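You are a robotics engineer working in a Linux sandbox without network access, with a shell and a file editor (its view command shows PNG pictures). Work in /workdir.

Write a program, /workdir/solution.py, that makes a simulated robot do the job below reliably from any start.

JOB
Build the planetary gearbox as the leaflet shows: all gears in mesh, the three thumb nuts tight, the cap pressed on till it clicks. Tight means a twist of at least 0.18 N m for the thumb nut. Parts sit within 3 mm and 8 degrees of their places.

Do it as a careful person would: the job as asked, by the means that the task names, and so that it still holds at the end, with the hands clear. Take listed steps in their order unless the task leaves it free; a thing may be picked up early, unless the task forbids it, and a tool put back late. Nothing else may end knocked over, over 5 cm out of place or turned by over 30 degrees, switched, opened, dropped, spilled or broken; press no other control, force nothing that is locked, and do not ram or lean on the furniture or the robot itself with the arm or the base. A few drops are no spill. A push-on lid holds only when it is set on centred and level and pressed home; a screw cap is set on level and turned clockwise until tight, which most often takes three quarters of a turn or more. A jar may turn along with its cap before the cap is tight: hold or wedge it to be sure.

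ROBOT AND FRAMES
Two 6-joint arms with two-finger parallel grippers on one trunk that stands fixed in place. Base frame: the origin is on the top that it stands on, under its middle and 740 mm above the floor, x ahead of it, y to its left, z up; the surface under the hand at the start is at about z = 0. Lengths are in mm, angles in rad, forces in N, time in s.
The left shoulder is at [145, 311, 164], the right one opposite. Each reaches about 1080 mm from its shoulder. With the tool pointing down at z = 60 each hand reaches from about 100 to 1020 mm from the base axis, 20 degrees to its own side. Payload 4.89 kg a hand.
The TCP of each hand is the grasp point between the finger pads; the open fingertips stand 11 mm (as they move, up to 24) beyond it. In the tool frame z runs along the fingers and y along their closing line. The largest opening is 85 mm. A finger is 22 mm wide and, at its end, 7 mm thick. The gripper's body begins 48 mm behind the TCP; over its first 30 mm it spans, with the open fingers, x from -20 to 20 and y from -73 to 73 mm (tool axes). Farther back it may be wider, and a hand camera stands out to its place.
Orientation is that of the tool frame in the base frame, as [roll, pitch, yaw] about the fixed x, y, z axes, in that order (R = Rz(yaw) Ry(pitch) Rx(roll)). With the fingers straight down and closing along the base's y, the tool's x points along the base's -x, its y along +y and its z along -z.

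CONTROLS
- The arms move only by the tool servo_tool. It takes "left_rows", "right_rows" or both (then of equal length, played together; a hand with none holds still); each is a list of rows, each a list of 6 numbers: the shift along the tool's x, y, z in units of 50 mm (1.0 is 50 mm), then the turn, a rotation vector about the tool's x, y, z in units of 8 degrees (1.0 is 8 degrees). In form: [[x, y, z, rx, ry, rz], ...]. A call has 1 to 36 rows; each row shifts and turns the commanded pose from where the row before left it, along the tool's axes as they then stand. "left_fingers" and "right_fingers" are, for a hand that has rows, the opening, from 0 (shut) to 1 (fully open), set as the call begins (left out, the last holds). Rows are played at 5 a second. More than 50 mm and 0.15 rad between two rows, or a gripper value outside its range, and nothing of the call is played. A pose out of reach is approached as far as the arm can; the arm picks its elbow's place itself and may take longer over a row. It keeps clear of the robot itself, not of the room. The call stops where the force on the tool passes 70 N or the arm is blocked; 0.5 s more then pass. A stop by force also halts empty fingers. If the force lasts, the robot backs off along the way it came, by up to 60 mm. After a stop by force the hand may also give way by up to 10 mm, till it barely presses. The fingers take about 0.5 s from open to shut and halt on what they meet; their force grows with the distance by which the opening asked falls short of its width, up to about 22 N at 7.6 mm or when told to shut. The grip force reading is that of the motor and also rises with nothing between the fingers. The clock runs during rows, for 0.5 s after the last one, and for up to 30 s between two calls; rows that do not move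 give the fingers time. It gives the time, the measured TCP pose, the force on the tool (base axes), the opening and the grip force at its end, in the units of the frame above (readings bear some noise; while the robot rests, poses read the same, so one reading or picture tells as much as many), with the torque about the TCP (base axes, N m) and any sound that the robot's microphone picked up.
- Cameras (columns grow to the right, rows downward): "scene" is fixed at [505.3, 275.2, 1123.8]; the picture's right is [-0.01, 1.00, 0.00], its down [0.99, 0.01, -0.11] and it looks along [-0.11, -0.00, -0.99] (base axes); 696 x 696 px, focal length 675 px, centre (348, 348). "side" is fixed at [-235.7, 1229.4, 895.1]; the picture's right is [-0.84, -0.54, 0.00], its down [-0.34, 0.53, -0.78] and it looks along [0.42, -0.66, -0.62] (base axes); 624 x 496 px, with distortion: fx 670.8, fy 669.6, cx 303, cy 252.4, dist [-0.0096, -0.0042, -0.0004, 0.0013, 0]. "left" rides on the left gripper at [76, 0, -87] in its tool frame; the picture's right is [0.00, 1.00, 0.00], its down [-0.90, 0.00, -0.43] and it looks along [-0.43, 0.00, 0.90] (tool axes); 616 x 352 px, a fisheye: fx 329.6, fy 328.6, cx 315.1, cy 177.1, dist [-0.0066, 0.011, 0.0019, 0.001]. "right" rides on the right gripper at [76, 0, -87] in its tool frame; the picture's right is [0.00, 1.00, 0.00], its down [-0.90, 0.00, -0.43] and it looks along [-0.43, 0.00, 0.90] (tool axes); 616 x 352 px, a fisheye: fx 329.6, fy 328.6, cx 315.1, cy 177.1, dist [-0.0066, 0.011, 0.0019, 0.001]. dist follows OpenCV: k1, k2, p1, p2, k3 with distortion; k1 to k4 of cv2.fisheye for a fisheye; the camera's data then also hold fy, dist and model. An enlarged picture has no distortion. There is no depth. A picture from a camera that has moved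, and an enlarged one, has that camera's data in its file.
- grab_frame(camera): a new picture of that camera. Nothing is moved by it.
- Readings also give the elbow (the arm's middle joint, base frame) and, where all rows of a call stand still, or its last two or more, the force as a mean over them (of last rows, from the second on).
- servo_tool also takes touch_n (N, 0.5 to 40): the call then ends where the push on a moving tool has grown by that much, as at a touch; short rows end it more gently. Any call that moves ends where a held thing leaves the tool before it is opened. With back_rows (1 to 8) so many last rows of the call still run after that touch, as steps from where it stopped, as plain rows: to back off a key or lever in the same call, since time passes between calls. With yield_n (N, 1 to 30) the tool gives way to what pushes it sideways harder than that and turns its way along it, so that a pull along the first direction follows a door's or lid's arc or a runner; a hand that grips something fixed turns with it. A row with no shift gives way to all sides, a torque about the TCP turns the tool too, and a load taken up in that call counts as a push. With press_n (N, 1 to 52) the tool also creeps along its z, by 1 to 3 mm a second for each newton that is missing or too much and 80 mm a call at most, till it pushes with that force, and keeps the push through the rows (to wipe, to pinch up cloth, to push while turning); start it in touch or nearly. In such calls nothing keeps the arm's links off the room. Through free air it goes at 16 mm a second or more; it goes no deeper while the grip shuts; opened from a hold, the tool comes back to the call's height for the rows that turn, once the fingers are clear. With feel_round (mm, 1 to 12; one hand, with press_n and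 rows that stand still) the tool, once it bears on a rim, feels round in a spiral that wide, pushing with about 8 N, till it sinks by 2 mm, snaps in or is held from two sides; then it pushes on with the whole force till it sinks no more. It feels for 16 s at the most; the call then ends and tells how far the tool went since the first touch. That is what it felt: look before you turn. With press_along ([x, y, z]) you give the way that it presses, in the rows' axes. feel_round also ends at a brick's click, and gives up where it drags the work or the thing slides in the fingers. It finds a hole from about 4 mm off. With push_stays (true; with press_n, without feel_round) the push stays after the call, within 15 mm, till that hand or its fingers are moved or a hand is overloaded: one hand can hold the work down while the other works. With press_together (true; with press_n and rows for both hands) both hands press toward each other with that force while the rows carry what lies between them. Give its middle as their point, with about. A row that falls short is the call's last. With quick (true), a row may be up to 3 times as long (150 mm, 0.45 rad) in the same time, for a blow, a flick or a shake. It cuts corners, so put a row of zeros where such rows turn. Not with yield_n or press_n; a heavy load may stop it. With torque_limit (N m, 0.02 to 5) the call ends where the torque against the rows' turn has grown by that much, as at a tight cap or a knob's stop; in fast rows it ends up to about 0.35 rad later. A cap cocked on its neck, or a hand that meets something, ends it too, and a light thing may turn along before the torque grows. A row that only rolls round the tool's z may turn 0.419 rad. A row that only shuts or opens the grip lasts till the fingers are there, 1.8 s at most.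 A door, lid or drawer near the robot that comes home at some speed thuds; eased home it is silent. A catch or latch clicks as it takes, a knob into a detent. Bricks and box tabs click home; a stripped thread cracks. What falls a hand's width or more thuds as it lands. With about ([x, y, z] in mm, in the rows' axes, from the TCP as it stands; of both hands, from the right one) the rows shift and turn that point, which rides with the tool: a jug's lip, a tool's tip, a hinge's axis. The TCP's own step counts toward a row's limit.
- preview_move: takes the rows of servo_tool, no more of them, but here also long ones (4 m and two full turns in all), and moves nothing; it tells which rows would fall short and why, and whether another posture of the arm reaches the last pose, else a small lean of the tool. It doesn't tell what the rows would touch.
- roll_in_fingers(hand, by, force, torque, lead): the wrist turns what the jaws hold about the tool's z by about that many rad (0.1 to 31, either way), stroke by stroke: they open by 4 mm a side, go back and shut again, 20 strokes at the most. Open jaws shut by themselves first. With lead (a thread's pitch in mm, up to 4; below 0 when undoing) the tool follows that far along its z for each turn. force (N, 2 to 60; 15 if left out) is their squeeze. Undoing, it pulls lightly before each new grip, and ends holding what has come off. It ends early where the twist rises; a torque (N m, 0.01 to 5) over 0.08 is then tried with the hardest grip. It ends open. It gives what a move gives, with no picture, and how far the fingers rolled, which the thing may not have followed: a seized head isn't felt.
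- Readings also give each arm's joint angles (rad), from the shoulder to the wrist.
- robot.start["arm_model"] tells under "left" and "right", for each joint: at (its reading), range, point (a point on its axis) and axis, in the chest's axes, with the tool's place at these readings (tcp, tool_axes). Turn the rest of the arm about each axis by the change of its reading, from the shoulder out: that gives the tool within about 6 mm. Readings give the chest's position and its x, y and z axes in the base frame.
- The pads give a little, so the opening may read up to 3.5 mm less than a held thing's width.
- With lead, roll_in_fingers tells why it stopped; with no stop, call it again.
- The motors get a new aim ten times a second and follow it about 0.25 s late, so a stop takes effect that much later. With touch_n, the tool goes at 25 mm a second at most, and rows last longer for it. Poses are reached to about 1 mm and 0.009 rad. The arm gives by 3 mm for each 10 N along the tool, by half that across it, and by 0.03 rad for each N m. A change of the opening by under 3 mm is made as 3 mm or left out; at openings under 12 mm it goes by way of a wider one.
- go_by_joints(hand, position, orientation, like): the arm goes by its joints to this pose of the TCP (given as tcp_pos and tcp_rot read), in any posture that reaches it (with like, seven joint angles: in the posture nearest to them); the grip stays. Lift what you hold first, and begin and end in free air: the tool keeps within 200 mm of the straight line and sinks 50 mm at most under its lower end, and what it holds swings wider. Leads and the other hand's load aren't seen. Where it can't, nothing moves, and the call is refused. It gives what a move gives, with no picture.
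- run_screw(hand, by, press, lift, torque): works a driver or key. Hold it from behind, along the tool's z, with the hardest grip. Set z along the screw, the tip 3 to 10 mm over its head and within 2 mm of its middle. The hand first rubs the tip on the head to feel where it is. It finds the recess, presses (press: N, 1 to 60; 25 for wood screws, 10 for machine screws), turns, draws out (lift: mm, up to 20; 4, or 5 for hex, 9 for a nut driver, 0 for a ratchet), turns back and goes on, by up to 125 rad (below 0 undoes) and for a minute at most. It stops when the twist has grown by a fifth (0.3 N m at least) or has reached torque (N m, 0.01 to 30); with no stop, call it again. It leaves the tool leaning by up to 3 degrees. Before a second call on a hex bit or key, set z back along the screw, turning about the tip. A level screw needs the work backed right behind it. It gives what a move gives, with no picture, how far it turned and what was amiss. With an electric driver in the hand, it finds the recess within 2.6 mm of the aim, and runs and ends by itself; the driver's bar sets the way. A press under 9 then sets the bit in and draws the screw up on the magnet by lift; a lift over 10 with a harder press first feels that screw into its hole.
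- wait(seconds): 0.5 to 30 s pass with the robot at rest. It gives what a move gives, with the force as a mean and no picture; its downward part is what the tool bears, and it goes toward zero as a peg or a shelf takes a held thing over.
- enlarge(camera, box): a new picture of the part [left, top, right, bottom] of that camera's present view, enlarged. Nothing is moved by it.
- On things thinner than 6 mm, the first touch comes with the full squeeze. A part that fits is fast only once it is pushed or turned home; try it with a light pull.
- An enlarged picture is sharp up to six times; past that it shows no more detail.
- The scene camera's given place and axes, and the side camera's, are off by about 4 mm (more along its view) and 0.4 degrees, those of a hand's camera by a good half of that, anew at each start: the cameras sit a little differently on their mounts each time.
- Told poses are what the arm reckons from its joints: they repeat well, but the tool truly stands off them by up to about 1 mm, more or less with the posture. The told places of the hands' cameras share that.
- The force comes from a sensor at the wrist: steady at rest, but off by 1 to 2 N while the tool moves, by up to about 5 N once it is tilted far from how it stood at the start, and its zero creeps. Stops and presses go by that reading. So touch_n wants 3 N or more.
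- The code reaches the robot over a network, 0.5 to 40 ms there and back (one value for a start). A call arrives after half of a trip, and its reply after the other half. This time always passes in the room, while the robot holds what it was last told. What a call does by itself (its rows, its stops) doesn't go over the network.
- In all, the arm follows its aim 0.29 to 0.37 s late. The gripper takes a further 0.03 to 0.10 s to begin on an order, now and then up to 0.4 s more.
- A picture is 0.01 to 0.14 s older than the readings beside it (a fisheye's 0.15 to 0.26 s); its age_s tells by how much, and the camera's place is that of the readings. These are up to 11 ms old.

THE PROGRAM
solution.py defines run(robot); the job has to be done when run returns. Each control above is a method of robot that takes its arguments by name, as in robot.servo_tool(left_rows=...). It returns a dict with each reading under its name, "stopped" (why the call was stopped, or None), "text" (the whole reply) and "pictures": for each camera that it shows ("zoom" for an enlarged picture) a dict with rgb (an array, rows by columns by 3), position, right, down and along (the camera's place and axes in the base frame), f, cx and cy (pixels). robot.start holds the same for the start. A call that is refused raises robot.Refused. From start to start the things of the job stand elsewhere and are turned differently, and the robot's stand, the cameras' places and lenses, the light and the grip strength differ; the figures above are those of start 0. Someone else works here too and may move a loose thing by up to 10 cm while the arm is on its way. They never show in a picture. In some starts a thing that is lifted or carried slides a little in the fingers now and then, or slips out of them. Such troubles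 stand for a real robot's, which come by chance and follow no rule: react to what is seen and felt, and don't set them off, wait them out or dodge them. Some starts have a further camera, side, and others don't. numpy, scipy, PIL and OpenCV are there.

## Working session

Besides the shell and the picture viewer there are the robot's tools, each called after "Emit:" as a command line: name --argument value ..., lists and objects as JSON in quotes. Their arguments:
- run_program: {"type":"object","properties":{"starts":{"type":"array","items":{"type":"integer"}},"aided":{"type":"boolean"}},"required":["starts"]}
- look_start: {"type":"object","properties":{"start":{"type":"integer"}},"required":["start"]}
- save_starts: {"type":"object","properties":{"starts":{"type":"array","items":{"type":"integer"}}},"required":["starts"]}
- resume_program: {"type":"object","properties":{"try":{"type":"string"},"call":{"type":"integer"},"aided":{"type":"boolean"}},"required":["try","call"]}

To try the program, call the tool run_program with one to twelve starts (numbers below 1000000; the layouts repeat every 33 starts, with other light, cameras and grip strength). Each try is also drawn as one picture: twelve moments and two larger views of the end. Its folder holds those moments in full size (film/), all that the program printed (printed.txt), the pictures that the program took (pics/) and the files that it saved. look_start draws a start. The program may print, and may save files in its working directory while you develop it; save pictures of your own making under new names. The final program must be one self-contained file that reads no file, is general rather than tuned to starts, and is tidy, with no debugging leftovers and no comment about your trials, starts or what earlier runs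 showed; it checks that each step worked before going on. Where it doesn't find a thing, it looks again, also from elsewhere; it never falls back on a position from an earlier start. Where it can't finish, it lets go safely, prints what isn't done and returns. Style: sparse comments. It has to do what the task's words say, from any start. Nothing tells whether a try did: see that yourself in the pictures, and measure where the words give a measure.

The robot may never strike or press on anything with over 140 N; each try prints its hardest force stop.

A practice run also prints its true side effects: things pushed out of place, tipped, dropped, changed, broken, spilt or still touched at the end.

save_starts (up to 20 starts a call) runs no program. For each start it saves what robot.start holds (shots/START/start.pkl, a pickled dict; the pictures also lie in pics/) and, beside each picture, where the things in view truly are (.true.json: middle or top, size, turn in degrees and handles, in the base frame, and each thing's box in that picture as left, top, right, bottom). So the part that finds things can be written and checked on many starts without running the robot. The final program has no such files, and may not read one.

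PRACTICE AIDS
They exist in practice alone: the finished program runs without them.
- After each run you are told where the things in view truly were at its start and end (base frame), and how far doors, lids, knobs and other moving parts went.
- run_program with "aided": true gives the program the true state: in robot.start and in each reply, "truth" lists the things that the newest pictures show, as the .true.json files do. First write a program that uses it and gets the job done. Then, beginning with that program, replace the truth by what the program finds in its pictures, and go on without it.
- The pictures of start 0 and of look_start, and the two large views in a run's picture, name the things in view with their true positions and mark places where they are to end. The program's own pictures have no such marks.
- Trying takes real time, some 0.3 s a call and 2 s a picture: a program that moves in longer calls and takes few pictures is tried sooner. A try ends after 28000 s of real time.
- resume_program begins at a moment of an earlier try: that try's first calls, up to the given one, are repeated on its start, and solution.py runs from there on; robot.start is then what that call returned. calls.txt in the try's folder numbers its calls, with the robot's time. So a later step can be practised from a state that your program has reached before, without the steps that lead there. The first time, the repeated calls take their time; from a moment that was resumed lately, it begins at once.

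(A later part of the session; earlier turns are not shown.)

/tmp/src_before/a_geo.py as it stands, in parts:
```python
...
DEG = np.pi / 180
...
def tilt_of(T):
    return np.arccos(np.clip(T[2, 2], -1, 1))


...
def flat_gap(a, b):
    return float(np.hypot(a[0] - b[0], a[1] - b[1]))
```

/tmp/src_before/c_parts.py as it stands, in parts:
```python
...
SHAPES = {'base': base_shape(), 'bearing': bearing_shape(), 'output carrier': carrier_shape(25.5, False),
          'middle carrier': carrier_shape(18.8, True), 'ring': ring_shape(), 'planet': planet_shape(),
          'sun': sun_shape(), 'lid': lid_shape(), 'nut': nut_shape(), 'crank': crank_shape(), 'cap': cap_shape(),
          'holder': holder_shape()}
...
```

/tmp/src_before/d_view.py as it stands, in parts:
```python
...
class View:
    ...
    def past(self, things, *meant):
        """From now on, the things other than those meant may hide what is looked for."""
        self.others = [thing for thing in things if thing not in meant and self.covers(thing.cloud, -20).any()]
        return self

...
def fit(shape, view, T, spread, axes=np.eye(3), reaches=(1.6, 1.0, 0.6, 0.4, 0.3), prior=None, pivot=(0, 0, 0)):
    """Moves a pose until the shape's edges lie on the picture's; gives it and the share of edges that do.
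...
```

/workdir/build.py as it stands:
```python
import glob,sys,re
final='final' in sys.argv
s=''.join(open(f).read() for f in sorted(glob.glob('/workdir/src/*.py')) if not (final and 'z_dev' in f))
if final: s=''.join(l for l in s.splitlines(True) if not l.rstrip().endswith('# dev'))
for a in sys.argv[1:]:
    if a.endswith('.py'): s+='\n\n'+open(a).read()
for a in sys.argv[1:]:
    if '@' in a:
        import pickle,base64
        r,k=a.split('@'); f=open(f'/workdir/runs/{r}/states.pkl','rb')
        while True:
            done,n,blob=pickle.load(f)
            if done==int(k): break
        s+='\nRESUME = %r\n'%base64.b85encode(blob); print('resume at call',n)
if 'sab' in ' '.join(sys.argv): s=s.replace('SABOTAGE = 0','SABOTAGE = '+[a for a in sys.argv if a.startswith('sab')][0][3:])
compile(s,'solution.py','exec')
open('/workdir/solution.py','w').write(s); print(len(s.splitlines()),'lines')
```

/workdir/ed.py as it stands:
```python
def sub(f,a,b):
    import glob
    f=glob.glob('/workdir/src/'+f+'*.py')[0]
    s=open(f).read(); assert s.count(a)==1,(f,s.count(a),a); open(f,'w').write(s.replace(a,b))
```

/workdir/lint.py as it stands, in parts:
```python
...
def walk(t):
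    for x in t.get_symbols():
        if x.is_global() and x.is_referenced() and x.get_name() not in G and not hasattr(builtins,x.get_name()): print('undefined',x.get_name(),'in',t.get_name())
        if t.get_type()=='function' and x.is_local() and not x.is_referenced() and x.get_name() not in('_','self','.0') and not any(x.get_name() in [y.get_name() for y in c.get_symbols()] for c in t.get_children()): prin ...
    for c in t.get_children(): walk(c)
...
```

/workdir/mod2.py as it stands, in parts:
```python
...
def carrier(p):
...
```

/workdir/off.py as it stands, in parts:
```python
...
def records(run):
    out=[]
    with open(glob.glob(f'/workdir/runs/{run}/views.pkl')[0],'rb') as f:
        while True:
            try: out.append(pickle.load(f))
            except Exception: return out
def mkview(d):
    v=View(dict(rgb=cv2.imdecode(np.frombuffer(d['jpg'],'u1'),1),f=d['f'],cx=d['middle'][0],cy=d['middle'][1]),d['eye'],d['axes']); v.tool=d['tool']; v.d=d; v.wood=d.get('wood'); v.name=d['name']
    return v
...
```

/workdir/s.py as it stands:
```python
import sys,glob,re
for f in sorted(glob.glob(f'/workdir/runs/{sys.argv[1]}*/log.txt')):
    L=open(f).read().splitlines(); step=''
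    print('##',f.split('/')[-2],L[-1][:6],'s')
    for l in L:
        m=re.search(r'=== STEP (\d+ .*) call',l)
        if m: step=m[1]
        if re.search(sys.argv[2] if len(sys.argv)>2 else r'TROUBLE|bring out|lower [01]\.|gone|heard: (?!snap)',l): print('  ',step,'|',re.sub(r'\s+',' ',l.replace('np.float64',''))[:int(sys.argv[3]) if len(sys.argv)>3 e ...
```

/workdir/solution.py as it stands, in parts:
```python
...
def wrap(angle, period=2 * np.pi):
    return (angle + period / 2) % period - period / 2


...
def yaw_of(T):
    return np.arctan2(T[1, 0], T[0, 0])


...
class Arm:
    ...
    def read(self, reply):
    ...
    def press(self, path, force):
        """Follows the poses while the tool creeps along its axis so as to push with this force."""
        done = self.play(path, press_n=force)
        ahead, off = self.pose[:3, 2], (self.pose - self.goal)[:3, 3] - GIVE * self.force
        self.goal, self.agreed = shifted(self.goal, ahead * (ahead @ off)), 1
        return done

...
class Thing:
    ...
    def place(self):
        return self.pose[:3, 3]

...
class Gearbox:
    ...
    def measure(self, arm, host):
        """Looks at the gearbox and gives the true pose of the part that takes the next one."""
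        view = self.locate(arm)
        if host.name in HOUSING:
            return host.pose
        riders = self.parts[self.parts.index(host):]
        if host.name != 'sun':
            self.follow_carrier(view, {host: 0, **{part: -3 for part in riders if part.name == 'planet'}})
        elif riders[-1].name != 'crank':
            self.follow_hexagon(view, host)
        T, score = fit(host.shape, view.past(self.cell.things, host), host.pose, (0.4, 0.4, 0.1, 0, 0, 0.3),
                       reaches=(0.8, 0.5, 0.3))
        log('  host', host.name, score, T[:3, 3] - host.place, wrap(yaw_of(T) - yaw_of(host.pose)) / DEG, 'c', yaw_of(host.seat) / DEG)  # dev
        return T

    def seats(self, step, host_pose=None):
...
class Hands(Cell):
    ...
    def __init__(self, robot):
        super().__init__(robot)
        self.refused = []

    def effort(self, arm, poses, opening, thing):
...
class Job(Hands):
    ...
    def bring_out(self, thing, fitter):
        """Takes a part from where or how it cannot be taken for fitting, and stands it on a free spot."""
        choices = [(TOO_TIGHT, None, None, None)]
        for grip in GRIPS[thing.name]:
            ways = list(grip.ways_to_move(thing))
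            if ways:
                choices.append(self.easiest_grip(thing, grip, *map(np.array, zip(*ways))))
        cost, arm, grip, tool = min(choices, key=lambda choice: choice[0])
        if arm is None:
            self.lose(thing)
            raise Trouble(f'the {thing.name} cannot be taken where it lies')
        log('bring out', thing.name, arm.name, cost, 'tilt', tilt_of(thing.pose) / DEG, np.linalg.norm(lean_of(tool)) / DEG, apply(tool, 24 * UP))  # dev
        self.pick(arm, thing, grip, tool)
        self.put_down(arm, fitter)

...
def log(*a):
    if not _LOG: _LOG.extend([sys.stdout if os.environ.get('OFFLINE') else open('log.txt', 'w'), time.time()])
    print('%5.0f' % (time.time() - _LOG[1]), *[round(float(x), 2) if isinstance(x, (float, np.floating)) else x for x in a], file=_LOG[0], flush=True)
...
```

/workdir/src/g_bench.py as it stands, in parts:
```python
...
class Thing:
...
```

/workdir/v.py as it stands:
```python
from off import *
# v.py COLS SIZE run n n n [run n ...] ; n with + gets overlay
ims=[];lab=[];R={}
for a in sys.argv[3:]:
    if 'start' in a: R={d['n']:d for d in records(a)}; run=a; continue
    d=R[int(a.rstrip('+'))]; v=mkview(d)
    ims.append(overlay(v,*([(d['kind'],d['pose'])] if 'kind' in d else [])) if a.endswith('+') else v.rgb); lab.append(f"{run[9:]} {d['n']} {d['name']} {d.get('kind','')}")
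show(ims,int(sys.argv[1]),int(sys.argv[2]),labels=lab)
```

```bash
cd /workdir; python3 s.py 031 | cut -c1-170 | grep -v "bring out"; cat runs/031_*/printed.txt; for s in 124 125 126; do echo "## $s"; grep -n -B3 -A2 -i "force on the tool pass\|overload\|70 N" runs/031_start$s/log.txt | cut -c1-260 | head -24; done
```

```text
## 031_start121  3335  s
   0 bearing |  548 TROUBLE the bearing is not where it was seen 
   13 bearing |  1695 TROUBLE the left arm did not get there: stopped in row 11 (left hand): the held thing left the tool; the commanded pose is now the measured one 
   15 nut |  2269 TROUBLE the nut has been moved 
   18 cap |  3213 gone nut [ 501.72 -235.69 18.06]
## 031_start122  3159  s
   0 bearing |  464 TROUBLE the fingers missed the bearing 
   0 bearing |  484 TROUBLE the bearing has been moved 
   17 crank |  2932 TROUBLE the crank is not seated 
## 031_start123  2873  s
   13 bearing |  1392 TROUBLE the bearing could not be lifted: stopped in row 3 (left hand): the held thing left the tool; the commanded pose is now the measured one 
## 031_start124  2979  s
   7 ring |  898 TROUBLE the right arm has no clear way 
   7 ring |  899 TROUBLE the right arm has no clear way 
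## 031_start125  3019  s
   7 ring |  822 TROUBLE the left arm cannot make room 
   15 nut |  1952 TROUBLE the right arm cannot make room 
   15 nut |  1953 TROUBLE the right arm cannot make room 
   15 nut |  1954 TROUBLE the right arm cannot make room 
   15 nut |  1955 TROUBLE the right arm cannot make room 
   15 nut |  1961 TROUBLE the right arm cannot make room 
   15 nut |  1963 TROUBLE the right arm cannot make room 
## 031_start126  3027  s
   3 planet |  638 TROUBLE the planet is not where it was seen 
   12 lid |  1402 TROUBLE the lid could not be lifted: stopped in row 7 (left hand): the held thing left the tool; the commanded pose is now the measured one 
## 031_start127  3192  s
   5 planet |  865 lower 0.8 left [-0.39 -0.14 -0.75]
   16 nut |  2533 play right 34 {} [282.1 -24.3 181.2] err [135.15 -35.21 0.25] F [ 0.6 -0.6 -0.5] w 0.0 stopped in row 16 (right hand): the held thing left the t
   16 nut |  2533 TROUBLE the right arm did not get there: stopped in row 16 (right hand): the held thing left the tool; the commanded pose is now the measured on
   16 nut |  2551 TROUBLE the nut has been moved 
## 031_start128  2901  s
   5 planet |  837 lower 0.8 left [-0.19 -0.42 -0.42]
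## 031_start129  3195  s
   0 bearing |  448 TROUBLE the right arm did not get there: stopped in row 6 (right hand): the held thing left the tool; the commanded pose is now the measured one 
   14 nut |  1603 TROUBLE the nut is not where it was seen 
   14 nut |  2037 TROUBLE the nut is not seated 
## 031_start130  2916  s
   0 bearing |  449 lower 0.8 left [ 0.13 -0.12 -1.02]
   3 planet |  670 lower 0.8 left [0.53 0.23 0.76]
   12 lid |  1285 play left 19 {} [430.1 195.6 202.7] err [132.36 174.81 0.45] F [ 0.5 -0.3 -0.2] w 0.0 stopped in row 7 (left hand): the held thing left the tool
   12 lid |  1285 TROUBLE the left arm did not get there: stopped in row 7 (left hand): the held thing left the tool; the commanded pose is now the measured one 
   12 lid |  1323 TROUBLE the lid could not be lifted: stopped in row 7 (left hand): the held thing left the tool; the commanded pose is now the measured one 
## 031_start131  3174  s
   3 planet |  749 lower 0.8 left [ 0.15 0.81 -1.71]
## 031_start132  3192  s
   0 bearing |  469 TROUBLE the bearing is not where it was seen 
   7 ring |  920 TROUBLE the right arm has no clear way 
   10 planet |  1246 TROUBLE the left arm cannot make room 
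   10 planet |  1257 TROUBLE the left arm cannot make room 
   10 planet |  1336 TROUBLE the left arm cannot make room 
   10 planet |  1345 TROUBLE the left arm cannot make room 
   17 crank |  2982 TROUBLE the crank is not seated 
## 124
508- 1845   play left 4 {'touch_n': 6} [365.  299.4 148.1] err [ 0.38  0.04 -0.05] F [0.9 0.  0.5] w 17.1  
509- 1849   play left 8 {'touch_n': 5} [365.  299.3 141. ] err [ 0.38 -0.06  4.85] F [1.4 0.6 1.4] w 17.1 stopped in row 8 (left hand): the force on the tool changed by as much as was asked; the commanded pose now lies on the row's line, as far along as the to
510- 1857   play left 6 {} [365.3 298.9 140.8] err [ 0.61 -0.45  8.53] F [-4.7  0.5 22.6] w 18.0  
511: 1864   play left 6 {'press_n': 48} [365.5 299.7 140.6] err [0.81 0.35 8.33] F [-0.1  0.4  3.2] w 17.1 stopped in row 5 (left hand): the force on the tool passed its limit at 70 N (the readings are from after the stop); the commanded pose is now the measur
512- 1864   pushed [0.88 0.34 0.45] 
513: 1869   play left 2 {'press_n': 48} [366.  299.5 140.8] err [ 0.52 -0.26  1.16] F [-7.1 -0.4 33.9] w 17.7  stops so far: 1, the hardest at 70 N
514- 1869   twist [-0.02  0.33  0.08] [-7.1 -0.4 33.9] 17.7
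515: 1873   play left 2 {'press_n': 48} [365.6 299.6 140.7] err [ 1.47 -0.25 10.09] F [-4.7 -1.5 45.9] w 17.7  stops so far: 1, the hardest at 70 N
516- 1873   twist [-0.14  0.5   0.06] [-4.7 -1.5 45.9] 17.7
517: 1878   play left 2 {'press_n': 48} [365.8 299.4 140.7] err [ 2.39 -0.29 13.81] F [-4.4  0.2 51.2] w 17.7  stops so far: 1, the hardest at 70 N
518- 1878   twist [-0.7   0.43  0.09] [-4.4  0.2 51.2] 17.7
519: 1883   play left 2 {'press_n': 48} [365.8 299.2 140.7] err [ 3.24 -0.73 15.4 ] F [-1.8 -2.4 46.1] w 17.7  stops so far: 1, the hardest at 70 N
520- 1883   twist [-0.23  0.37  0.03] [-1.8 -2.4 46.1] 17.7
521: 1887   play left 2 {'press_n': 48} [366.  298.6 140.7] err [ 3.94 -1.33 13.89] F [ 0.4 -2.4 48. ] w 17.7  stops so far: 1, the hardest at 70 N
522- 1887   twist [-0.41  0.34  0.08] [ 0.4 -2.4 48. ] 17.7
523: 1891   play left 2 {'press_n': 48} [366.4 298.2 140.7] err [ 4.63 -2.13 14.45] F [ 6.6 -7.8 48.9] w 18.0  stops so far: 1, the hardest at 70 N
524- 1891   twist [-0.5   0.28  0.3 ] [ 6.6 -7.8 48.9] 18.0
525: 1895   play left 2 {'press_n': 48} [366.1 297.1 140.7] err [ 3.96 -3.11 14.7 ] F [ 2.  -9.4 48.8] w 18.0  stops so far: 1, the hardest at 70 N
526- 1895   twist [-0.62  0.58  0.23] [ 2.  -9.4 48.8] 18.0
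527: 1900   play left 2 {'press_n': 48} [366.1 297.1 141. ] err [ 4.08 -3.52 14.99] F [1.  1.7 2.5] w 16.8 stopped in row 2 (left hand): the held thing left the tool; the commanded pose is now the measured one stops so far: 1, the hardest at 70 N | stopped in 
528- 1900   twist [-0.02  0.25 -0.02] [1.  1.7 2.5] 16.8
529: 1906   play left 2 {'press_n': 48} [367.1 296.2 140.7] err [ 1.26 -2.97  0.45] F [-3.1 -8.8 32.2] w 17.7  stops so far: 1, the hardest at 70 N
530- 1906   twist [-0.24  0.52  0.17] [-3.1 -8.8 32.2] 17.7
531: 1910   play left 2 {'press_n': 48} [366.4 295.2 140.8] err [ 2.1  -4.95  9.77] F [ -3.8 -15.6  48.6] w 18.3  stops so far: 1, the hardest at 70 N
## 125
675- 2301   play right 4 {'touch_n': 6} [284.1 -47.8 147.3] err [-0.49  0.29 -0.55] F [-0.8 -1.4  0.1] w 17.7  
676- 2304   play right 8 {'touch_n': 5} [284.3 -47.4 140.9] err [-0.29  0.69  5.05] F [-0.7 -1.2  0.3] w 17.7 stopped in row 7 (right hand): the force on the tool changed by as much as was asked; the commanded pose now lies on the row's line, as far along as t
677- 2312   play right 6 {} [284.4 -47.5 140.8] err [-0.13  0.49  8.61] F [-4.9 -5.8 22.1] w 17.7  
678: 2319   play right 6 {'press_n': 48} [284.4 -47.2 141. ] err [-0.13  0.79  8.81] F [-0.2 -1.7  3.4] w 16.8 stopped in row 6 (right hand): the force on the tool passed its limit at 70 N (the readings are from after the stop); the commanded pose is now the m
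679- 2319   pushed [-0.19  0.89  1.15] 
680: 2323   play right 2 {'press_n': 48} [284.4 -47.2 140.8] err [0.03 0.26 0.82] F [-7.1 -7.5 32.4] w 17.2  stops so far: 1, the hardest at 70 N
681- 2323   twist [ 0.04 -0.01  0.1 ] [-7.1 -7.5 32.4] 17.2
682: 2328   play right 2 {'press_n': 48} [284.7 -47.4 140.7] err [1.35 1.18 9.63] F [-5.5 -5.9 45.7] w 18.0  stops so far: 1, the hardest at 70 N
683- 2328   twist [-0.02 -0.08 -0.03] [-5.5 -5.9 45.7] 18.0
684: 2332   play right 2 {'press_n': 48} [284.7 -47.6 140.7] err [ 2.36  1.71 13.74] F [-0.1 -2.1 45.4] w 17.7  stops so far: 1, the hardest at 70 N
685- 2332   twist [ 0.04 -0.08  0.16] [-0.1 -2.1 45.4] 17.7
686: 2337   play right 2 {'press_n': 48} [284.6 -47.4 140.7] err [ 2.49  1.95 13.68] F [-0.5 -2.6 46.8] w 18.0  stops so far: 1, the hardest at 70 N
687- 2337   twist [ 0.01 -0.05  0.14] [-0.5 -2.6 46.8] 18.0
688: 2341   play right 2 {'press_n': 48} [285.4 -47.2 140.9] err [ 3.5   2.4  14.29] F [-1.5 -3.7 48.3] w 18.0  stops so far: 1, the hardest at 70 N
689- 2341   twist [-0.21 -0.14  0.21] [-1.5 -3.7 48.3] 18.0
690: 2346   play right 2 {'press_n': 48} [285.4 -48.1 140.7] err [ 4.42  2.05 14.34] F [ 2.2 -4.8 47.2] w 18.0  stops so far: 1, the hardest at 70 N
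691- 2346   twist [ 0.14 -0.18  0.27] [ 2.2 -4.8 47.2] 18.0
692: 2351   play right 2 {'press_n': 48} [285.2 -48.3 140.7] err [ 4.59  1.94 14.22] F [ 6.2 -5.3 46.8] w 18.0  stops so far: 1, the hardest at 70 N
693- 2351   twist [ 0.01 -0.13  0.32] [ 6.2 -5.3 46.8] 18.0
694: 2356   play right 2 {'press_n': 48} [285.1 -48.8 140.8] err [ 4.12  1.47 14.2 ] F [ 4.4 -5.7 48.5] w 18.4  stops so far: 1, the hardest at 70 N
695- 2356   twist [ 0.06 -0.2   0.44] [ 4.4 -5.7 48.5] 18.4
696- 2358   tight [ 0.1  -0.03  0.16  0.14  0.21  0.27  0.32  0.44] nutyaw 20.36 z 99.32 score 0.92 hand -158.88
697: 2365   play right 5 {} [285.2 -48.3 141. ] err [ 0.61 -0.21 -3.85] F [-0.4 -1.5  1.8] w 16.8 stopped in row 3 (right hand): the held thing left the tool; the commanded pose is now the measured one stops so far: 1, the hardest at 70 N | stopped in row 3 (r
698: 2369   play right 7 {} [285.4 -48.7 185. ] err [ 0.81 -0.61  0.15] F [-1.  -1.1 -0.2] w 16.8  stops so far: 1, the hardest at 70 N
## 126
575- 1976   play right 4 {'touch_n': 6} [366.4  43.6 147.9] err [ 0.73 -0.37 -0.07] F [ 0.5  0.6 -0.1] w 17.6  
576- 1981   play right 8 {'touch_n': 5} [366.5  44.  140.3] err [0.83 0.03 4.33] F [-0.2  0.5  0.7] w 17.6 stopped in row 7 (right hand): the force on the tool changed by as much as was asked; the commanded pose now lies on the row's line, as far along as the 
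577- 1989   play right 6 {} [366.4  44.1 140.1] err [0.6  0.14 8.51] F [-3.3 -3.3 19.3] w 17.6  
578: 1996   play right 6 {'press_n': 48} [366.9  43.9 140.3] err [ 1.1  -0.06  8.71] F [-0.2  0.5  1.9] w 16.7 stopped in row 5 (right hand): the force on the tool passed its limit at 70 N (the readings are from after the stop); the commanded pose is now the m
579- 1996   pushed [ 1.23 -0.07  0.33] 
580: 2001   play right 2 {'press_n': 48} [366.5  43.9 140. ] err [-0.37 -0.07  0.27] F [-4.1 -9.  29.1] w 17.6  stops so far: 1, the hardest at 70 N
581- 2001   twist [-0.25  0.34  0.11] [-4.1 -9.  29.1] 17.6
582: 2008   play right 2 {'press_n': 48} [366.5  43.7 139.8] err [0.   1.07 8.53] F [-7.2 -6.1 46.9] w 18.0  stops so far: 1, the hardest at 70 N
583- 2008   twist [-0.16  0.37  0.17] [-7.2 -6.1 46.9] 18.0
584: 2015   play right 2 {'press_n': 48} [366.2  43.6 139.8] err [ 0.53  1.7  14.08] F [-3.9 -2.8 46.8] w 18.5  stops so far: 1, the hardest at 70 N
585- 2015   twist [-0.17  0.29  0.  ] [-3.9 -2.8 46.8] 18.5
586: 2022   play right 2 {'press_n': 48} [366.1  43.7 139.8] err [ 0.53  2.01 14.08] F [-4.5 -3.  48.6] w 18.5  stops so far: 1, the hardest at 70 N
587- 2022   twist [-0.23  0.19  0.17] [-4.5 -3.  48.6] 18.5
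588: 2029   play right 2 {'press_n': 48} [366.6  43.5 139.8] err [ 1.14  2.11 14.61] F [-3.3 -3.  48. ] w 18.0  stops so far: 1, the hardest at 70 N
589- 2029   twist [-0.29  0.2   0.03] [-3.3 -3.  48. ] 18.0
590: 2037   play right 2 {'press_n': 48} [367.8  43.1 139.3] err [ 2.63  1.89 13.93] F [ 0.6 -3.2 47. ] w 18.5  stops so far: 1, the hardest at 70 N
591- 2037   twist [-0.49  0.15  0.08] [ 0.6 -3.2 47. ] 18.5
592: 2044   play right 2 {'press_n': 48} [368.8  42.1 139.5] err [ 4.17  0.81 14.32] F [ 3.9 -7.5 47.6] w 18.7  stops so far: 1, the hardest at 70 N
593- 2044   twist [-0.58  0.19  0.12] [ 3.9 -7.5 47.6] 18.7
594: 2052   play right 2 {'press_n': 48} [369.6  41.4 139.4] err [ 5.71 -0.03 14.19] F [ 9.  -9.4 47.3] w 18.5  stops so far: 1, the hardest at 70 N
595- 2052   twist [-0.51  0.13  0.37] [ 9.  -9.4 47.3] 18.5
596: 2060   play right 2 {'press_n': 48} [370.   40.7 139.3] err [ 6.65 -1.07 14.11] F [ 12.  -11.3  47.4] w 18.5  stops so far: 1, the hardest at 70 N
597- 2060   twist [-0.46 -0.01  0.3 ] [ 12.  -11.3  47.4] 18.5
598: 2068   play right 2 {'press_n': 48} [369.9  40.2 139.6] err [ 6.92 -2.11 14.54] F [ 12.9 -17.3  46.7] w 18.5  stops so far: 1, the hardest at 70 N
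```

```bash
cd /workdir && grep -h "passed its limit" runs/0{27,30,31}_*/log.txt | cut -c1-130; echo; grep -h "play .* 6 {'press_n': 48}" runs/03*/log.txt | sed 's/.*F \[\(.*\)\] w.*/\1/' | awk '{printf "%s ", $3}'; echo; for s in 122 132; do echo "## $s"; awk '/=== STEP 17/,/=== STEP 18/' runs/031_start$s/log.txt | grep -v "travel\|park" | grep -B9 -A12 "TROUBLE the crank is not" | cut -c1-190; done
```

```text
 2695   play right 6 {'press_n': 48} [179.2  10.2 140.2] err [0.95 0.17 8.59] F [-0.7 -0.8  2.7] w 16.8 stopped in row 6 (right ha
 2821   play left 2 {'press_n': 48} [279.9 253.1 140.7] err [ 2.07 -2.09 14.8 ] F [ 0.8 -1.8  2.6] w 17.3 stopped in row 2 (left h
 1864   play left 6 {'press_n': 48} [365.5 299.7 140.6] err [0.81 0.35 8.33] F [-0.1  0.4  3.2] w 17.1 stopped in row 5 (left hand
 2324   play left 2 {'press_n': 48} [266.5 329.8 141. ] err [ 1.59 -3.25 10.52] F [ 0.8 -0.9  3.6] w 16.8 stopped in row 2 (left h
 2782   play left 2 {'press_n': 48} [284.6 230.9 140.9] err [ 2.86 -1.17 14.38] F [-1.8  0.   3.4] w 16.8 stopped in row 2 (left h
 2319   play right 6 {'press_n': 48} [284.4 -47.2 141. ] err [-0.13  0.79  8.81] F [-0.2 -1.7  3.4] w 16.8 stopped in row 6 (right
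 1996   play right 6 {'press_n': 48} [366.9  43.9 140.3] err [ 1.1  -0.06  8.71] F [-0.2  0.5  1.9] w 16.7 stopped in row 5 (right
 2787   play right 6 {'press_n': 48} [271.7  -4.8 140.2] err [ 0.34 -0.95  8.73] F [1.1 0.  0.2] w 15.6 stopped in row 5 (right ha

47.4 46.2 48.5 47.3 45.2 46.4 47.5 47. 48. 46.6 47.2 47.6 48.3 47.5 49.1 50.1 46.2 47.7 44.8 46.5 44.7 49.5 46.3 47.6 48. 45.7 43.3 48.5 46.9 49.9 48.3 48.6 46.8 48.8 49.3 48.1 47.5 47.7 45.7 49.3 47.3 46.9 48.3 46.8 42.1 46.9 45. 45.1 3.2 45.7 47.5 48.9 3.4 46.6 1.9 50.1 0.2 49.2 47.2 43.6 49.6 48.1 47.8 47.3 47.6 47.5 46.6 47. 47.7 47.2 47.7 46.6 49.7 46.7 46.9 48.2 
## 122
 2904   hexagon -0.84 0.17
 2904   host sun 0.72 [-0.37  0.    0.02] -0.04 c -50.24
 2907   play right 9 {} [319.4  12.5 161.5] err [-0.69 -0.2  -1.86] F [-1.   0.   0.2] w 22.1  
 2920   play right 13 {'touch_n': 9} [319.7  12.7 138.8] err [-0.39 -0.    1.24] F [-1.1  0.1  1.4] w 22.1 stopped in row 13 (right hand): the force on the tool changed by as much as was ask
 2920   lower 0 left [-0.39 -0.    0.44]
 2924   play right 4 {'right_fingers': 0.3352941176470588} [319.7  12.7 138.8] err [-0.34 -0.    0.01] F [-0.8 -0.1  0.7] w 28.9  
 2926   play right 8 {} [319.2  12.7 189. ] err [-0.79 -0.    0.21] F [-0.5 -0.3 -0.7] w 28.9  
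 2929 gearbox 229 0.8 [320.4   12.42   0.9 ] -91.23 moved [-0.19 -0.22  0.15]
 2932 inspect 230 crank 0.6 [-0.28 -1.5   3.68] 1.88 level 0.55 [-0.42 -0.4   0.  ]
 2932 TROUBLE the crank is not seated 
 2934   play right 4 {} [319.4  12.7 199.9] err [-0.49 -0.   -0.1 ] F [-0.8 -0.1 -0.5] w 28.9  
 2934 fetch crank left [320.12  10.93 116.59] cost 0.12 unavoidable 0.31 tilt 1.88
 2939   play right 22 {} [ 507.1 -565.1  389.4] err [ 0.1   0.14 -0.6 ] F [-0.7  0.4 -0.2] w 28.9  
 2945   play left 23 {'left_fingers': 0.4117647058823529} [318.6  10.8 201.7] err [-1.66  0.74  0.42] F [0.2 0.1 1.6] w 35.7  
 2951 locate 232 crank 0.73 0.0 moved [  -8.75   59.67 -116.59] free z 114.69 tilt 5.6 [311.37  70.59   0.  ] -82.11
 2955   play left 9 {'touch_n': 6} [317.8  10.8 180.2] err [-1.58  0.84  0.93] F [ 0.3 -0.4  1.9] w 35.7  
 2959 locate 233 crank 0.77 0.0 moved [  -9.05   74.67 -114.69] free z 114.46 tilt 5.64 [309.87  87.2    0.  ] -81.98
 2965   play left 13 {'touch_n': 6} [318.2  10.6 141.6] err [-1.14  0.61  0.52] F [ 0.2 -0.2  1.8] w 35.7  
 2974   play left 4 {'left_fingers': 0.0} [318.3  10.6 141.6] err [-0.88  0.52  0.44] F [1.5 0.4 1.9] w 22.1  
 2982   play left 9 {} [318.   10.6 216.7] err [-1.07  0.46  0.49] F [ 0.2 -0.4  1.4] w 22.1  
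 2985 hold 234 crank 0.51 0.69 [-0.07  0.11  0.49  1.26  1.03 -0.4 ] [-0.49  0.08  1.16  1.72  4.35 -0.26]
 2987   play left 3 {} [320.4  11.3 201.7] err [-0.76  0.08  0.55] F [-0.1 -0.2  1.7] w 22.1  
## 132
 2951   hexagon 1.84 0.25
 2951   host sun 0.8 [-0.13  0.55  0.04] -0.04 c 129.62
 2956   play right 9 {} [302.4 282.2 163.7] err [-0.52  0.11  0.04] F [-0.3  0.   0.2] w 21.9  
 2965   play right 13 {'touch_n': 9} [303.  282.4 139.6] err [0.08 0.31 1.74] F [0.  0.5 3.6] w 21.9  
 2965   lower 0 left [0.08 0.31 0.94]
 2972   play right 4 {'right_fingers': 0.3352941176470588} [303.  282.4 139.6] err [0.07 0.27 1.52] F [ 0.7  1.2 -0.6] w 28.4  
 2975   play right 8 {} [303.2 282.4 187.5] err [ 0.26  0.24 -0.77] F [-0.2  0.4 -0.6] w 28.4  
 2978 gearbox 235 0.84 [303.25 281.18   0.31] -91.38 moved [0.04 0.15 0.2 ]
 2982 inspect 236 crank 0.66 [ 0.22 -1.28  4.22] 4.72 level 0.52 [ 0.19 -0.4   0.  ]
 2982 TROUBLE the crank is not seated 
 2985   play right 4 {} [303.  282.3 199.5] err [ 0.03  0.11 -0.5 ] F [-0.5 -0.2 -0.9] w 28.4  
 2985 fetch crank left [303.47 279.9  116.53] cost 0.04 unavoidable 0.18 tilt 4.72
 2994   play right 30 {} [ 508.  -566.1  387.1] err [ 1.   -0.86 -2.9 ] F [ 0.5  0.5 -0.6] w 28.4  
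 3000   play left 26 {'left_fingers': 0.4117647058823529} [304.9 278.9 198. ] err [ 0.9   1.14 -1.51] F [0.7 0.7 0.6] w 35.6  
 3006 locate 238 crank 0.7 0.0 moved [  -9.11   64.53 -116.53] free z 113.94 tilt 6.11 [294.36 344.43   0.  ] -83.02
 3009   play left 9 {'touch_n': 6} [304.8 278.7 176.4] err [ 0.69  0.05 -0.47] F [ 1.  -0.5  0.5] w 35.6  
 3011 locate 239 crank 0.77 0.0 moved [ -10.64   76.37 -113.94] free z 113.68 tilt 6.21 [292.91 357.81   0.  ] -82.98
 3014   play left 12 {'touch_n': 6} [304.2 279.1 140. ] err [ 0.26  0.58 -0.27] F [ 0.4 -0.4  0.8] w 35.6  
 3022   play left 4 {'left_fingers': 0.0} [304.2 279.1 140. ] err [ 0.21  0.46 -0.22] F [0.3 0.  0.9] w 21.9  
 3028   play left 9 {} [303.9 278.5 215.2] err [-0.13 -0.21  0.02] F [ 0.9 -0.1 -0.5] w 21.9  
 3031 hold 240 crank 0.78 0.77 [-0.16  0.11  0.19  0.02  0.44 -0.37] [-0.84  0.11  1.02 -0.45  0.27 -0.07]
 3033   play left 3 {} [304.1 281.1 198.9] err [ 0.68 -0.3  -0.02] F [0.5 0.3 0.4] w 21.9  
```

```bash
cd /workdir && grep -H "inspect .* crank" runs/03*/log.txt | sed 's/runs.//; s/.log.txt//' | cut -c1-100; grep -H "inspect .* cap" runs/031*/log.txt | sed 's/runs.//; s/.log.txt//' | cut -c1-80 | awk 'NR%2==0'; n=$(grep "inspect .* cap" runs/031_start122/log.txt | tail -1 | awk '{print $3}'); python3 v.py 4 320 031_start122 230 233 $((n-1)) $n
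```

```text
030_start104: 3415 inspect 252 crank 0.73 [ 0.22 -0.42  2.78] 5.08 level 0.58 [ 0.22 -0.43  0.  ]
030_start105: 3048 inspect 217 crank 0.7 [0.04 1.19 3.2 ] 4.76 level 0.54 [0.07 0.59 0.  ]
030_start112: 3494 inspect 243 crank 0.72 [0.11 0.76 2.12] 5.22 level 0.57 [0.18 0.22 0.  ]
030_start113: 2994 inspect 222 crank 0.72 [-0.29  0.33  2.87] 5.02 level 0.59 [-0.39  0.3   0.  ]
030_start114: 2907 inspect 222 crank 0.84 [0.18 0.1  1.78] 5.5 level 0.63 [ 0.2  -0.53  0.  ]
030_start115: 2962 inspect 217 crank 0.65 [-0.14 -0.7   2.46] 2.49 level 0.61 [-0.12 -0.42  0.  ]
030_start116: 3411 inspect 230 crank 0.68 [-0.34  0.02  2.95] 4.59 level 0.58 [-0.31  0.07  0.  ]
030_start117: 3030 inspect 219 crank 0.7 [ 0.36 -0.48  2.05] 5.2 level 0.5 [ 0.29 -0.4   0.  ]
030_start118: 2952 inspect 214 crank 0.7 [1.21 0.38 3.3 ] 3.94 level 0.59 [0.56 0.13 0.  ]
030_start119: 3271 inspect 233 crank 0.62 [ 0.77 -0.16  3.6 ] 4.29 level 0.55 [0.15 0.1  0.  ]
030_start120: 2802 inspect 223 crank 0.7 [-0.17  0.35  2.51] 4.61 level 0.58 [-0.25  0.32  0.  ]
030_start38: 3233 inspect 241 crank 0.73 [-0.25 -0.9   3.42] 4.71 level 0.58 [-0.29 -0.47  0.  ]
031_start121: 3202 inspect 261 crank 0.71 [0.01 1.15 3.61] 4.3 level 0.61 [-0.03  0.56  0.  ]
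031_start122: 2932 inspect 230 crank 0.6 [-0.28 -1.5   3.68] 1.88 level 0.55 [-0.42 -0.4   0.  ]
031_start122: 3025 inspect 238 crank 0.74 [-0.51 -0.7   3.37] 4.64 level 0.55 [-0.55 -0.23  0.  ]
031_start123: 2765 inspect 224 crank 0.73 [-0.2   0.35  2.56] 5.25 level 0.62 [-0.4   0.35  0.  ]
031_start124: 2869 inspect 222 crank 0.7 [ 0.16 -0.37  3.39] 4.7 level 0.58 [ 0.1  -0.12  0.  ]
031_start125: 2910 inspect 236 crank 0.66 [ 0.43 -0.47  3.03] 4.74 level 0.53 [ 0.29 -0.26  0.  ]
031_start126: 2927 inspect 240 crank 0.73 [0.07 0.42 1.94] 4.78 level 0.59 [0.26 0.08 0.  ]
031_start127: 3073 inspect 232 crank 0.68 [-1.13  0.51  3.25] 3.99 level 0.57 [-0.63  0.27  0.  ]
031_start128: 2790 inspect 219 crank 0.74 [-0.22 -0.02  3.19] 4.91 level 0.6 [-0.13  0.    0.  ]
031_start129: 3051 inspect 251 crank 0.7 [-0.24 -0.47  1.91] 4.66 level 0.58 [-0.21 -0.54  0.  ]
031_start130: 2795 inspect 224 crank 0.72 [ 0.04 -0.54  2.26] 4.17 level 0.58 [ 0.18 -0.4   0.  ]
031_start131: 3048 inspect 217 crank 0.83 [-0.09  0.43  2.28] 5.79 level 0.67 [-0.05 -0.71  0.  ]
031_start132: 2982 inspect 236 crank 0.66 [ 0.22 -1.28  4.22] 4.72 level 0.52 [ 0.19 -0.4   0.  ]
031_start132: 3062 inspect 244 crank 0.7 [-0.14  0.35  1.94] 5.02 level 0.57 [-0.04 -0.1   0.  ]
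031_start121: 3333 inspect 272 cap 0.88 [-0.29 -0.31  0.09] 0.62 level 0.89 [-0.
031_start122: 3158 inspect 248 cap 0.9 [-0.78  0.28  0.38] 0.53 level 0.9 [-0.86
031_start123: 2871 inspect 234 cap 0.87 [0.55 0.36 0.27] 0.64 level 0.87 [0.57 0
031_start124: 2977 inspect 232 cap 0.87 [ 0.63 -0.06  0.12] 0.6 level 0.87 [ 0.6
031_start125: 3018 inspect 246 cap 0.9 [0.71 0.31 0.15] 0.71 level 0.9 [0.67 0.2
031_start126: 3026 inspect 250 cap 0.91 [0.1  0.3  0.24] 0.51 level 0.91 [0.11 0
031_start127: 3190 inspect 242 cap 0.89 [-0.03  0.61  0.07] 0.5 level 0.9 [-0.07
031_start128: 2900 inspect 229 cap 0.9 [0.62 0.61 0.45] 0.39 level 0.9 [0.67 0.7
031_start129: 3194 inspect 261 cap 0.91 [-0.01  0.15 -0.1 ] 0.66 level 0.91 [ 0.
031_start130: 2914 inspect 234 cap 0.89 [ 0.05 -0.53  0.  ] 0.5 level 0.89 [ 0.0
031_start131: 3172 inspect 227 cap 0.9 [0.32 0.38 0.04] 0.52 level 0.9 [0.34 0.3
031_start132: 3190 inspect 254 cap 0.9 [0.22 0.04 0.35] 0.54 level 0.9 [ 0.23 -0
```

View /workdir/view/m.png

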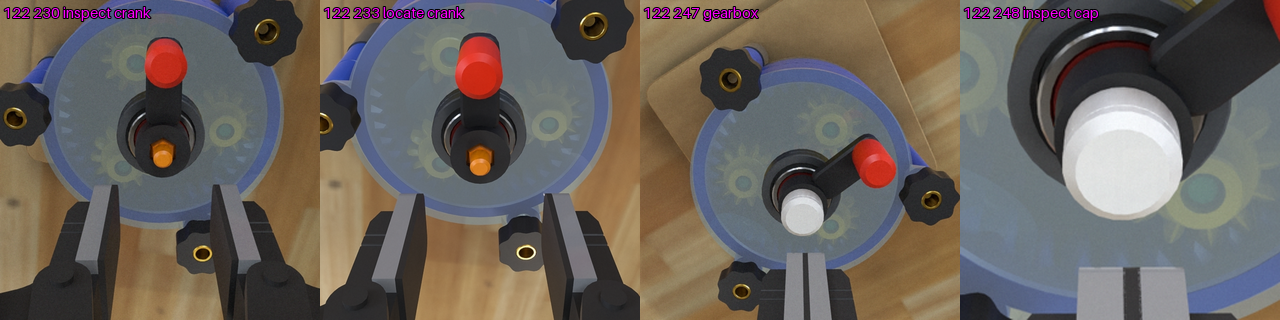

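```bash
cd /workdir && sed -n 1,40p off.py; cat > t_cr.py <<'EOF'
from off import *
import glob
for r in sorted(glob.glob('runs/031_*'))[:12]:
    r=r.split('/')[1]
    for d in records(r):
        if d['name']=='inspect' and d['kind']=='crank':
            v=mkview(d); T=d['pose']; out=[(round(T[2,3],1),round(tilt_of(T)/DEG,1))]
            for k in range(3):
                T,s=fit(SHAPES['crank'],v,T,(3,3,5,3,3,4))
                out.append((round(T[2,3],1),round(tilt_of(T)/DEG,1),round(s,2)))
            print(r,d['n'],[tuple(float(x) for x in o) for o in out])
EOF
OFFLINE=1 python3 t_cr.py
```

```text
import os,glob,json
os.environ['OFFLINE']='1'
exec(''.join(open(f).read() for f in sorted(glob.glob('/workdir/src/*.py'))))
from PIL import Image, ImageDraw
def records(run):
    out=[]
    with open(glob.glob(f'/workdir/runs/{run}/views.pkl')[0],'rb') as f:
        while True:
            try: out.append(pickle.load(f))
            except Exception: return out
def mkview(d):
    v=View(dict(rgb=cv2.imdecode(np.frombuffer(d['jpg'],'u1'),1),f=d['f'],cx=d['middle'][0],cy=d['middle'][1]),d['eye'],d['axes']); v.tool=d['tool']; v.d=d; v.wood=d.get('wood'); v.name=d['name']
    return v
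def views(run): return [mkview(d) for d in records(run)]
NAMES={'gearbox base':('base',(0,-5.3)),'ring gear':('ring',(0,-6.75)),'output carrier':('output carrier',(0,7.5)),'middle carrier':('middle carrier',(0,7.5)),'planet gear':('planet',(0,0)),'sun gear':('sun',(0,0)),'gearbox lid':('lid',(0,-6.75)),'ball bearing':('bearing',(0,0)),'gearbox crank':('crank',(-16,0))}
def truth(s):
    th={}
    for f in glob.glob(f'/workdir/shots/{s%33}/pics/*.true.json'):
        for t in json.load(open(f))['things']:
            k,o=NAMES[t['name']]; th[k,tuple(t['centre'])]=(k,upright((*t['centre'][:2],t['foot_top_z'][0]),t['yaw']*DEG)@frame((*o,0)))
    return list(th.values())
def show(ims,cols=4,size=None,out='view/m.png',labels=None):
    ims=[Image.fromarray(np.asarray(i)) if not isinstance(i,Image.Image) else i for i in ims]
    if size: ims=[i.resize((int(i.width*size/max(i.size)),int(i.height*size/max(i.size))),Image.LANCZOS) for i in ims]
    w=max(i.width for i in ims);h=max(i.height for i in ims); cols=min(cols,len(ims))
    W=Image.new('RGB',(w*cols,h*((len(ims)+cols-1)//cols)))
    for k,i in enumerate(ims):
        i=i.convert('RGB')
        if labels: ImageDraw.Draw(i).text((3,3),str(labels[k]),fill='magenta',font_size=15,stroke_width=1,stroke_fill='black')
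        W.paste(i,(w*(k%cols),h*(k//cols)))
    W.save('/workdir/'+out)
def overlay(v,*items):
    im=v.rgb.copy()
    for kind,T in items:
        for u in v.project(apply(T,v.edges(SHAPES[kind],T)[0])): cv2.circle(im,(int(u[0]*8-4),int(u[1]*8-4)),10,(0,255,255),-1,cv2.LINE_AA,3)
    return im
import zlib
class Fake:
    class Refused(Exception): pass
def job_at(run,k):
031_start121 261 [(115.8, 4.3), (114.5, 5.3, 0.74), (114.2, 5.5, 0.74), (114.1, 5.5, 0.74)]
031_start122 230 [(116.6, 1.9), (115.0, 3.4, 0.59), (114.8, 5.8, 0.72), (114.8, 5.8, 0.72)]
031_start122 238 [(116.0, 4.6), (114.5, 5.5, 0.77), (114.5, 5.5, 0.77), (114.5, 5.5, 0.77)]
031_start123 224 [(114.8, 5.3), (114.2, 5.7, 0.71), (114.1, 5.8, 0.71), (114.1, 5.8, 0.71)]
031_start124 222 [(115.5, 4.7), (114.3, 5.5, 0.71), (114.0, 5.7, 0.71), (114.0, 5.7, 0.71)]
031_start125 236 [(115.3, 4.7), (114.0, 5.5, 0.67), (113.9, 5.6, 0.67), (113.9, 5.6, 0.67)]
031_start126 240 [(114.0, 4.8), (113.8, 4.9, 0.73), (113.7, 5.0, 0.73), (113.7, 5.0, 0.73)]
031_start127 232 [(114.9, 4.0), (114.5, 4.4, 0.67), (113.6, 4.9, 0.68), (113.4, 4.9, 0.68)]
031_start128 219 [(115.1, 4.9), (114.2, 5.6, 0.73), (114.0, 5.7, 0.73), (114.0, 5.7, 0.73)]
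031_start129 251 [(114.2, 4.7), (113.6, 5.1, 0.69), (113.5, 5.1, 0.69), (113.5, 5.1, 0.69)]
031_start130 224 [(114.3, 4.2), (113.8, 4.5, 0.72), (113.7, 4.5, 0.72), (113.7, 4.5, 0.72)]
031_start131 217 [(114.3, 5.8), (114.4, 5.9, 0.82), (114.4, 5.9, 0.82), (114.4, 5.9, 0.82)]
031_start132 236 [(116.5, 4.7), (114.7, 6.2, 0.69), (114.4, 6.4, 0.69), (114.4, 6.4, 0.69)]
031_start132 244 [(113.9, 5.0), (113.7, 5.2, 0.69), (113.7, 5.2, 0.69), (113.7, 5.2, 0.69)]
```

```bash
cd /workdir && cat > t_cr2.py <<'EOF'
from off import *
import glob,collections
D=collections.defaultdict(list)
for r in sorted(glob.glob('runs/031_*'))[:8]:
    r=r.split('/')[1]; things=[]
    for d in records(r):
        if d['name']=='gearbox': things=[Thing(*t) for t in d['things']]
        if d['name']=='inspect':
            v=mkview(d); T0=T=d['pose']; sh=SHAPES[d['kind']]
            me=min([t for t in things if t.name==d['kind']],key=lambda t:np.linalg.norm(t.place-T[:3,3]))
            v.past(things,me)
            for k in range(2): T,s=fit(sh,v,T,(3,3,5,3,3,4*bool(sh.fold)))
            D[d['kind']].append((T[2,3]-T0[2,3],flat_gap(T[:3,3],T0[:3,3]),tilt_of(T)/DEG,tilt_of(T0)/DEG))
for k,a in D.items():
    a=np.array(a); print(k,len(a),'min',a.min(0),'max',a.max(0))
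EOF
OFFLINE=1 timeout 560 python3 t_cr2.py
```

```text
bearing 32 min [-3.77  0.01  0.13  0.07] max [0.67 2.44 5.67 3.41]
output carrier 8 min [-0.    0.01  0.06  0.04] max [0.02 0.04 0.16 0.17]
ring 16 min [-0.29  0.    0.04  0.04] max [0.02 0.24 0.33 0.33]
planet 48 min [-0.15  0.    0.01  0.  ] max [0.37 0.27 0.45 0.56]
middle carrier 8 min [-0.01  0.01  0.02  0.02] max [0.08 0.04 0.12 0.16]
sun 8 min [-0.06  0.03  0.02  0.03] max [1.02 0.72 0.15 0.21]
lid 8 min [-0.01  0.    0.04  0.04] max [0.01 0.01 0.18 0.19]
nut 48 min [-0.03  0.    0.02  0.02] max [0.01 0.01 0.46 0.52]
crank 9 min [-1.79  0.18  4.86  1.88] max [-0.28  1.65  5.78  5.25]
cap 16 min [-0.05  0.    0.4   0.39] max [0.02 0.02 2.32 2.3 ]
```

```bash
cd /workdir && cat > e2.py <<'EOF'
from ed import sub
sub('i_', '''"""How far the part is from being seated; a planet may have turned aside with its carrier."""''',
 '''"""How far the part is from being seated; a planet may turn aside with its carrier, and the crank droops."""''')
sub('i_', "[:, 2].mean() - place[2]\n", "[:, 2].mean() - place[2] - 1.5 * (part.name == 'crank')\n")
sub('k_', """        arm.press([arm.goal] * 6, force)
""", """        for share in (0.85, 1, 1):
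            arm.press([arm.goal] * 2, share * force)
""")
EOF
PYTHONPATH=. python3 e2.py && python3 build.py final && python3 lint.py | grep -v "unused local"; grep -n "log(\|keep(\|dev\b\|pickle\|open(\|print(" solution.py; grep -n "#" solution.py; sed -n '/^def run/,$p' solution.py; python3 - <<'EOF'
import ast
src=open('/workdir/solution.py').read()
t=ast.parse(src)
# locals assigned but never read, closures included
for f in ast.walk(t):
    if isinstance(f,ast.FunctionDef):
        st={n.id for n in ast.walk(f) if isinstance(n,ast.Name) and isinstance(n.ctx,ast.Store)}|{a.arg for a in f.args.args}
        ld={n.id for n in ast.walk(f) if isinstance(n,ast.Name) and isinstance(n.ctx,ast.Load)}
        u=st-ld-{'_','self'}
        if u: print(f.name,u)
import re
print([i for i,l in enumerate(src.split('\n')) if l.rstrip()!=l], '\n\n\n\n' in src)
EOF
```

```text
1952 lines
unused globals ['run']
stored never read set()
own attrs unknown set()
long lines []
378:        r, g, b = np.moveaxis(np.log(cv2.GaussianBlur(self.rgb.astype('f4'), (0, 0), 0.8) + 8), 2, 0)
1948:        print(f'Stopped because {reason}. Not fitted:', ', '.join(step.name for step in steps))
1952:        print(f'The hands are not clear because {reason}.')
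18:# ---------------------------------------------------------------- frames
93:# ---------------------------------------------------------------- shapes of the parts
347:# ---------------------------------------------------------------- pictures and pose fitting
553:# ---------------------------------------------------------------- where the arms can go
646:# ---------------------------------------------------------------- one arm
664:GIVE = 0.3  # mm per newton along the tool, half of that across it
835:# ---------------------------------------------------------------- finding things on the bench
837:# colour, least and greatest area, and the things that may look so from afar
843:# how a fallen part comes to rest: its tilt, and the side toward which it has tipped, in degrees
1041:# ---------------------------------------------------------------- the work cell
1296:# ---------------------------------------------------------------- the gearbox as built so far
1421:# ---------------------------------------------------------------- handling the parts
1462:# The first grip is the one for fitting; any may serve to move the part on the bench.
1665:# ---------------------------------------------------------------- the job
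def run(robot):
    job, steps = Job(robot), list(STEPS)
    try:
        job.attempt(job.survey)
        job.attempt(job.prepare)
        while steps:
            job.attempt(job.fit_part, steps[0])
            steps.pop(0)
    except Hopeless as reason:
        print(f'Stopped because {reason}. Not fitted:', ', '.join(step.name for step in steps))
    try:
        job.attempt(job.retire)
    except Hopeless as reason:
        print(f'The hands are not clear because {reason}.')
measure {'score'}
bring_out {'cost'}
[] True
```

```bash
cd /workdir && cat > e3.py <<'EOF'
from ed import sub
sub('i_', """        T, score = fit(host.shape, view.past(self.cell.things, host), host.pose, (0.4, 0.4, 0.1, 0, 0, 0.3),
                       reaches=(0.8, 0.5, 0.3))
        log('  host', host.name, score, T[:3, 3] - host.place, wrap(yaw_of(T) - yaw_of(host.pose)) / DEG, 'c', yaw_of(host.seat) / DEG)  # dev
        return T
""", """        view = view.past(self.cell.things, host)
        return fit(host.shape, view, host.pose, (0.4, 0.4, 0.1, 0, 0, 0.3), reaches=(0.8, 0.5, 0.3))[0]
""")
sub('j_', "        self.refused = []\n", "        self.refused = []\n")
sub('k_', "        cost, arm, grip, tool = min(choices, key=lambda choice: choice[0])\n        if arm is None", "        _, arm, grip, tool = min(choices, key=lambda choice: choice[0])\n        if arm is None")
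sub('k_', "log('bring out', thing.name, arm.name, cost,", "log('bring out', thing.name, arm.name, _,")
sub('i_', "gives the true pose of the part", "gives the present pose of the part")
EOF
PYTHONPATH=. python3 e3.py && python3 - <<'EOF'
import re,glob
for f in sorted(glob.glob('/workdir/src/[a-k]*.py')):
    s=open(f).read(); print(f[-12:], len(s)-len(s.lstrip('\n')), len(s)-len(s.rstrip('\n')), '\n\n\n\n' in s)
    lead='' if 'a_geo' in f else '\n\n'
    open(f,'w').write(lead+s.strip('\n')+'\n')
EOF
python3 build.py final; python3 lint.py | grep -v "unused local"; python3 -c "
s=open('/workdir/solution.py').read(); print('\n\n\n\n' in s)
import time; t=time.time(); exec(s); print(time.time()-t)"; cp solution.py final_a.py
```

```text
src/a_geo.py 0 2 False
c/b_shape.py 1 2 False
c/c_parts.py 2 1 False
rc/d_view.py 1 1 False
c/e_reach.py 2 1 False
src/f_arm.py 2 1 False
c/g_bench.py 2 1 False
rc/h_cell.py 2 1 False
i_gearbox.py 2 1 False
c/j_hands.py 2 1 False
src/k_job.py 2 1 False
1951 lines
unused globals ['run']
stored never read set()
own attrs unknown set()
long lines []
False
0.5218291282653809
```

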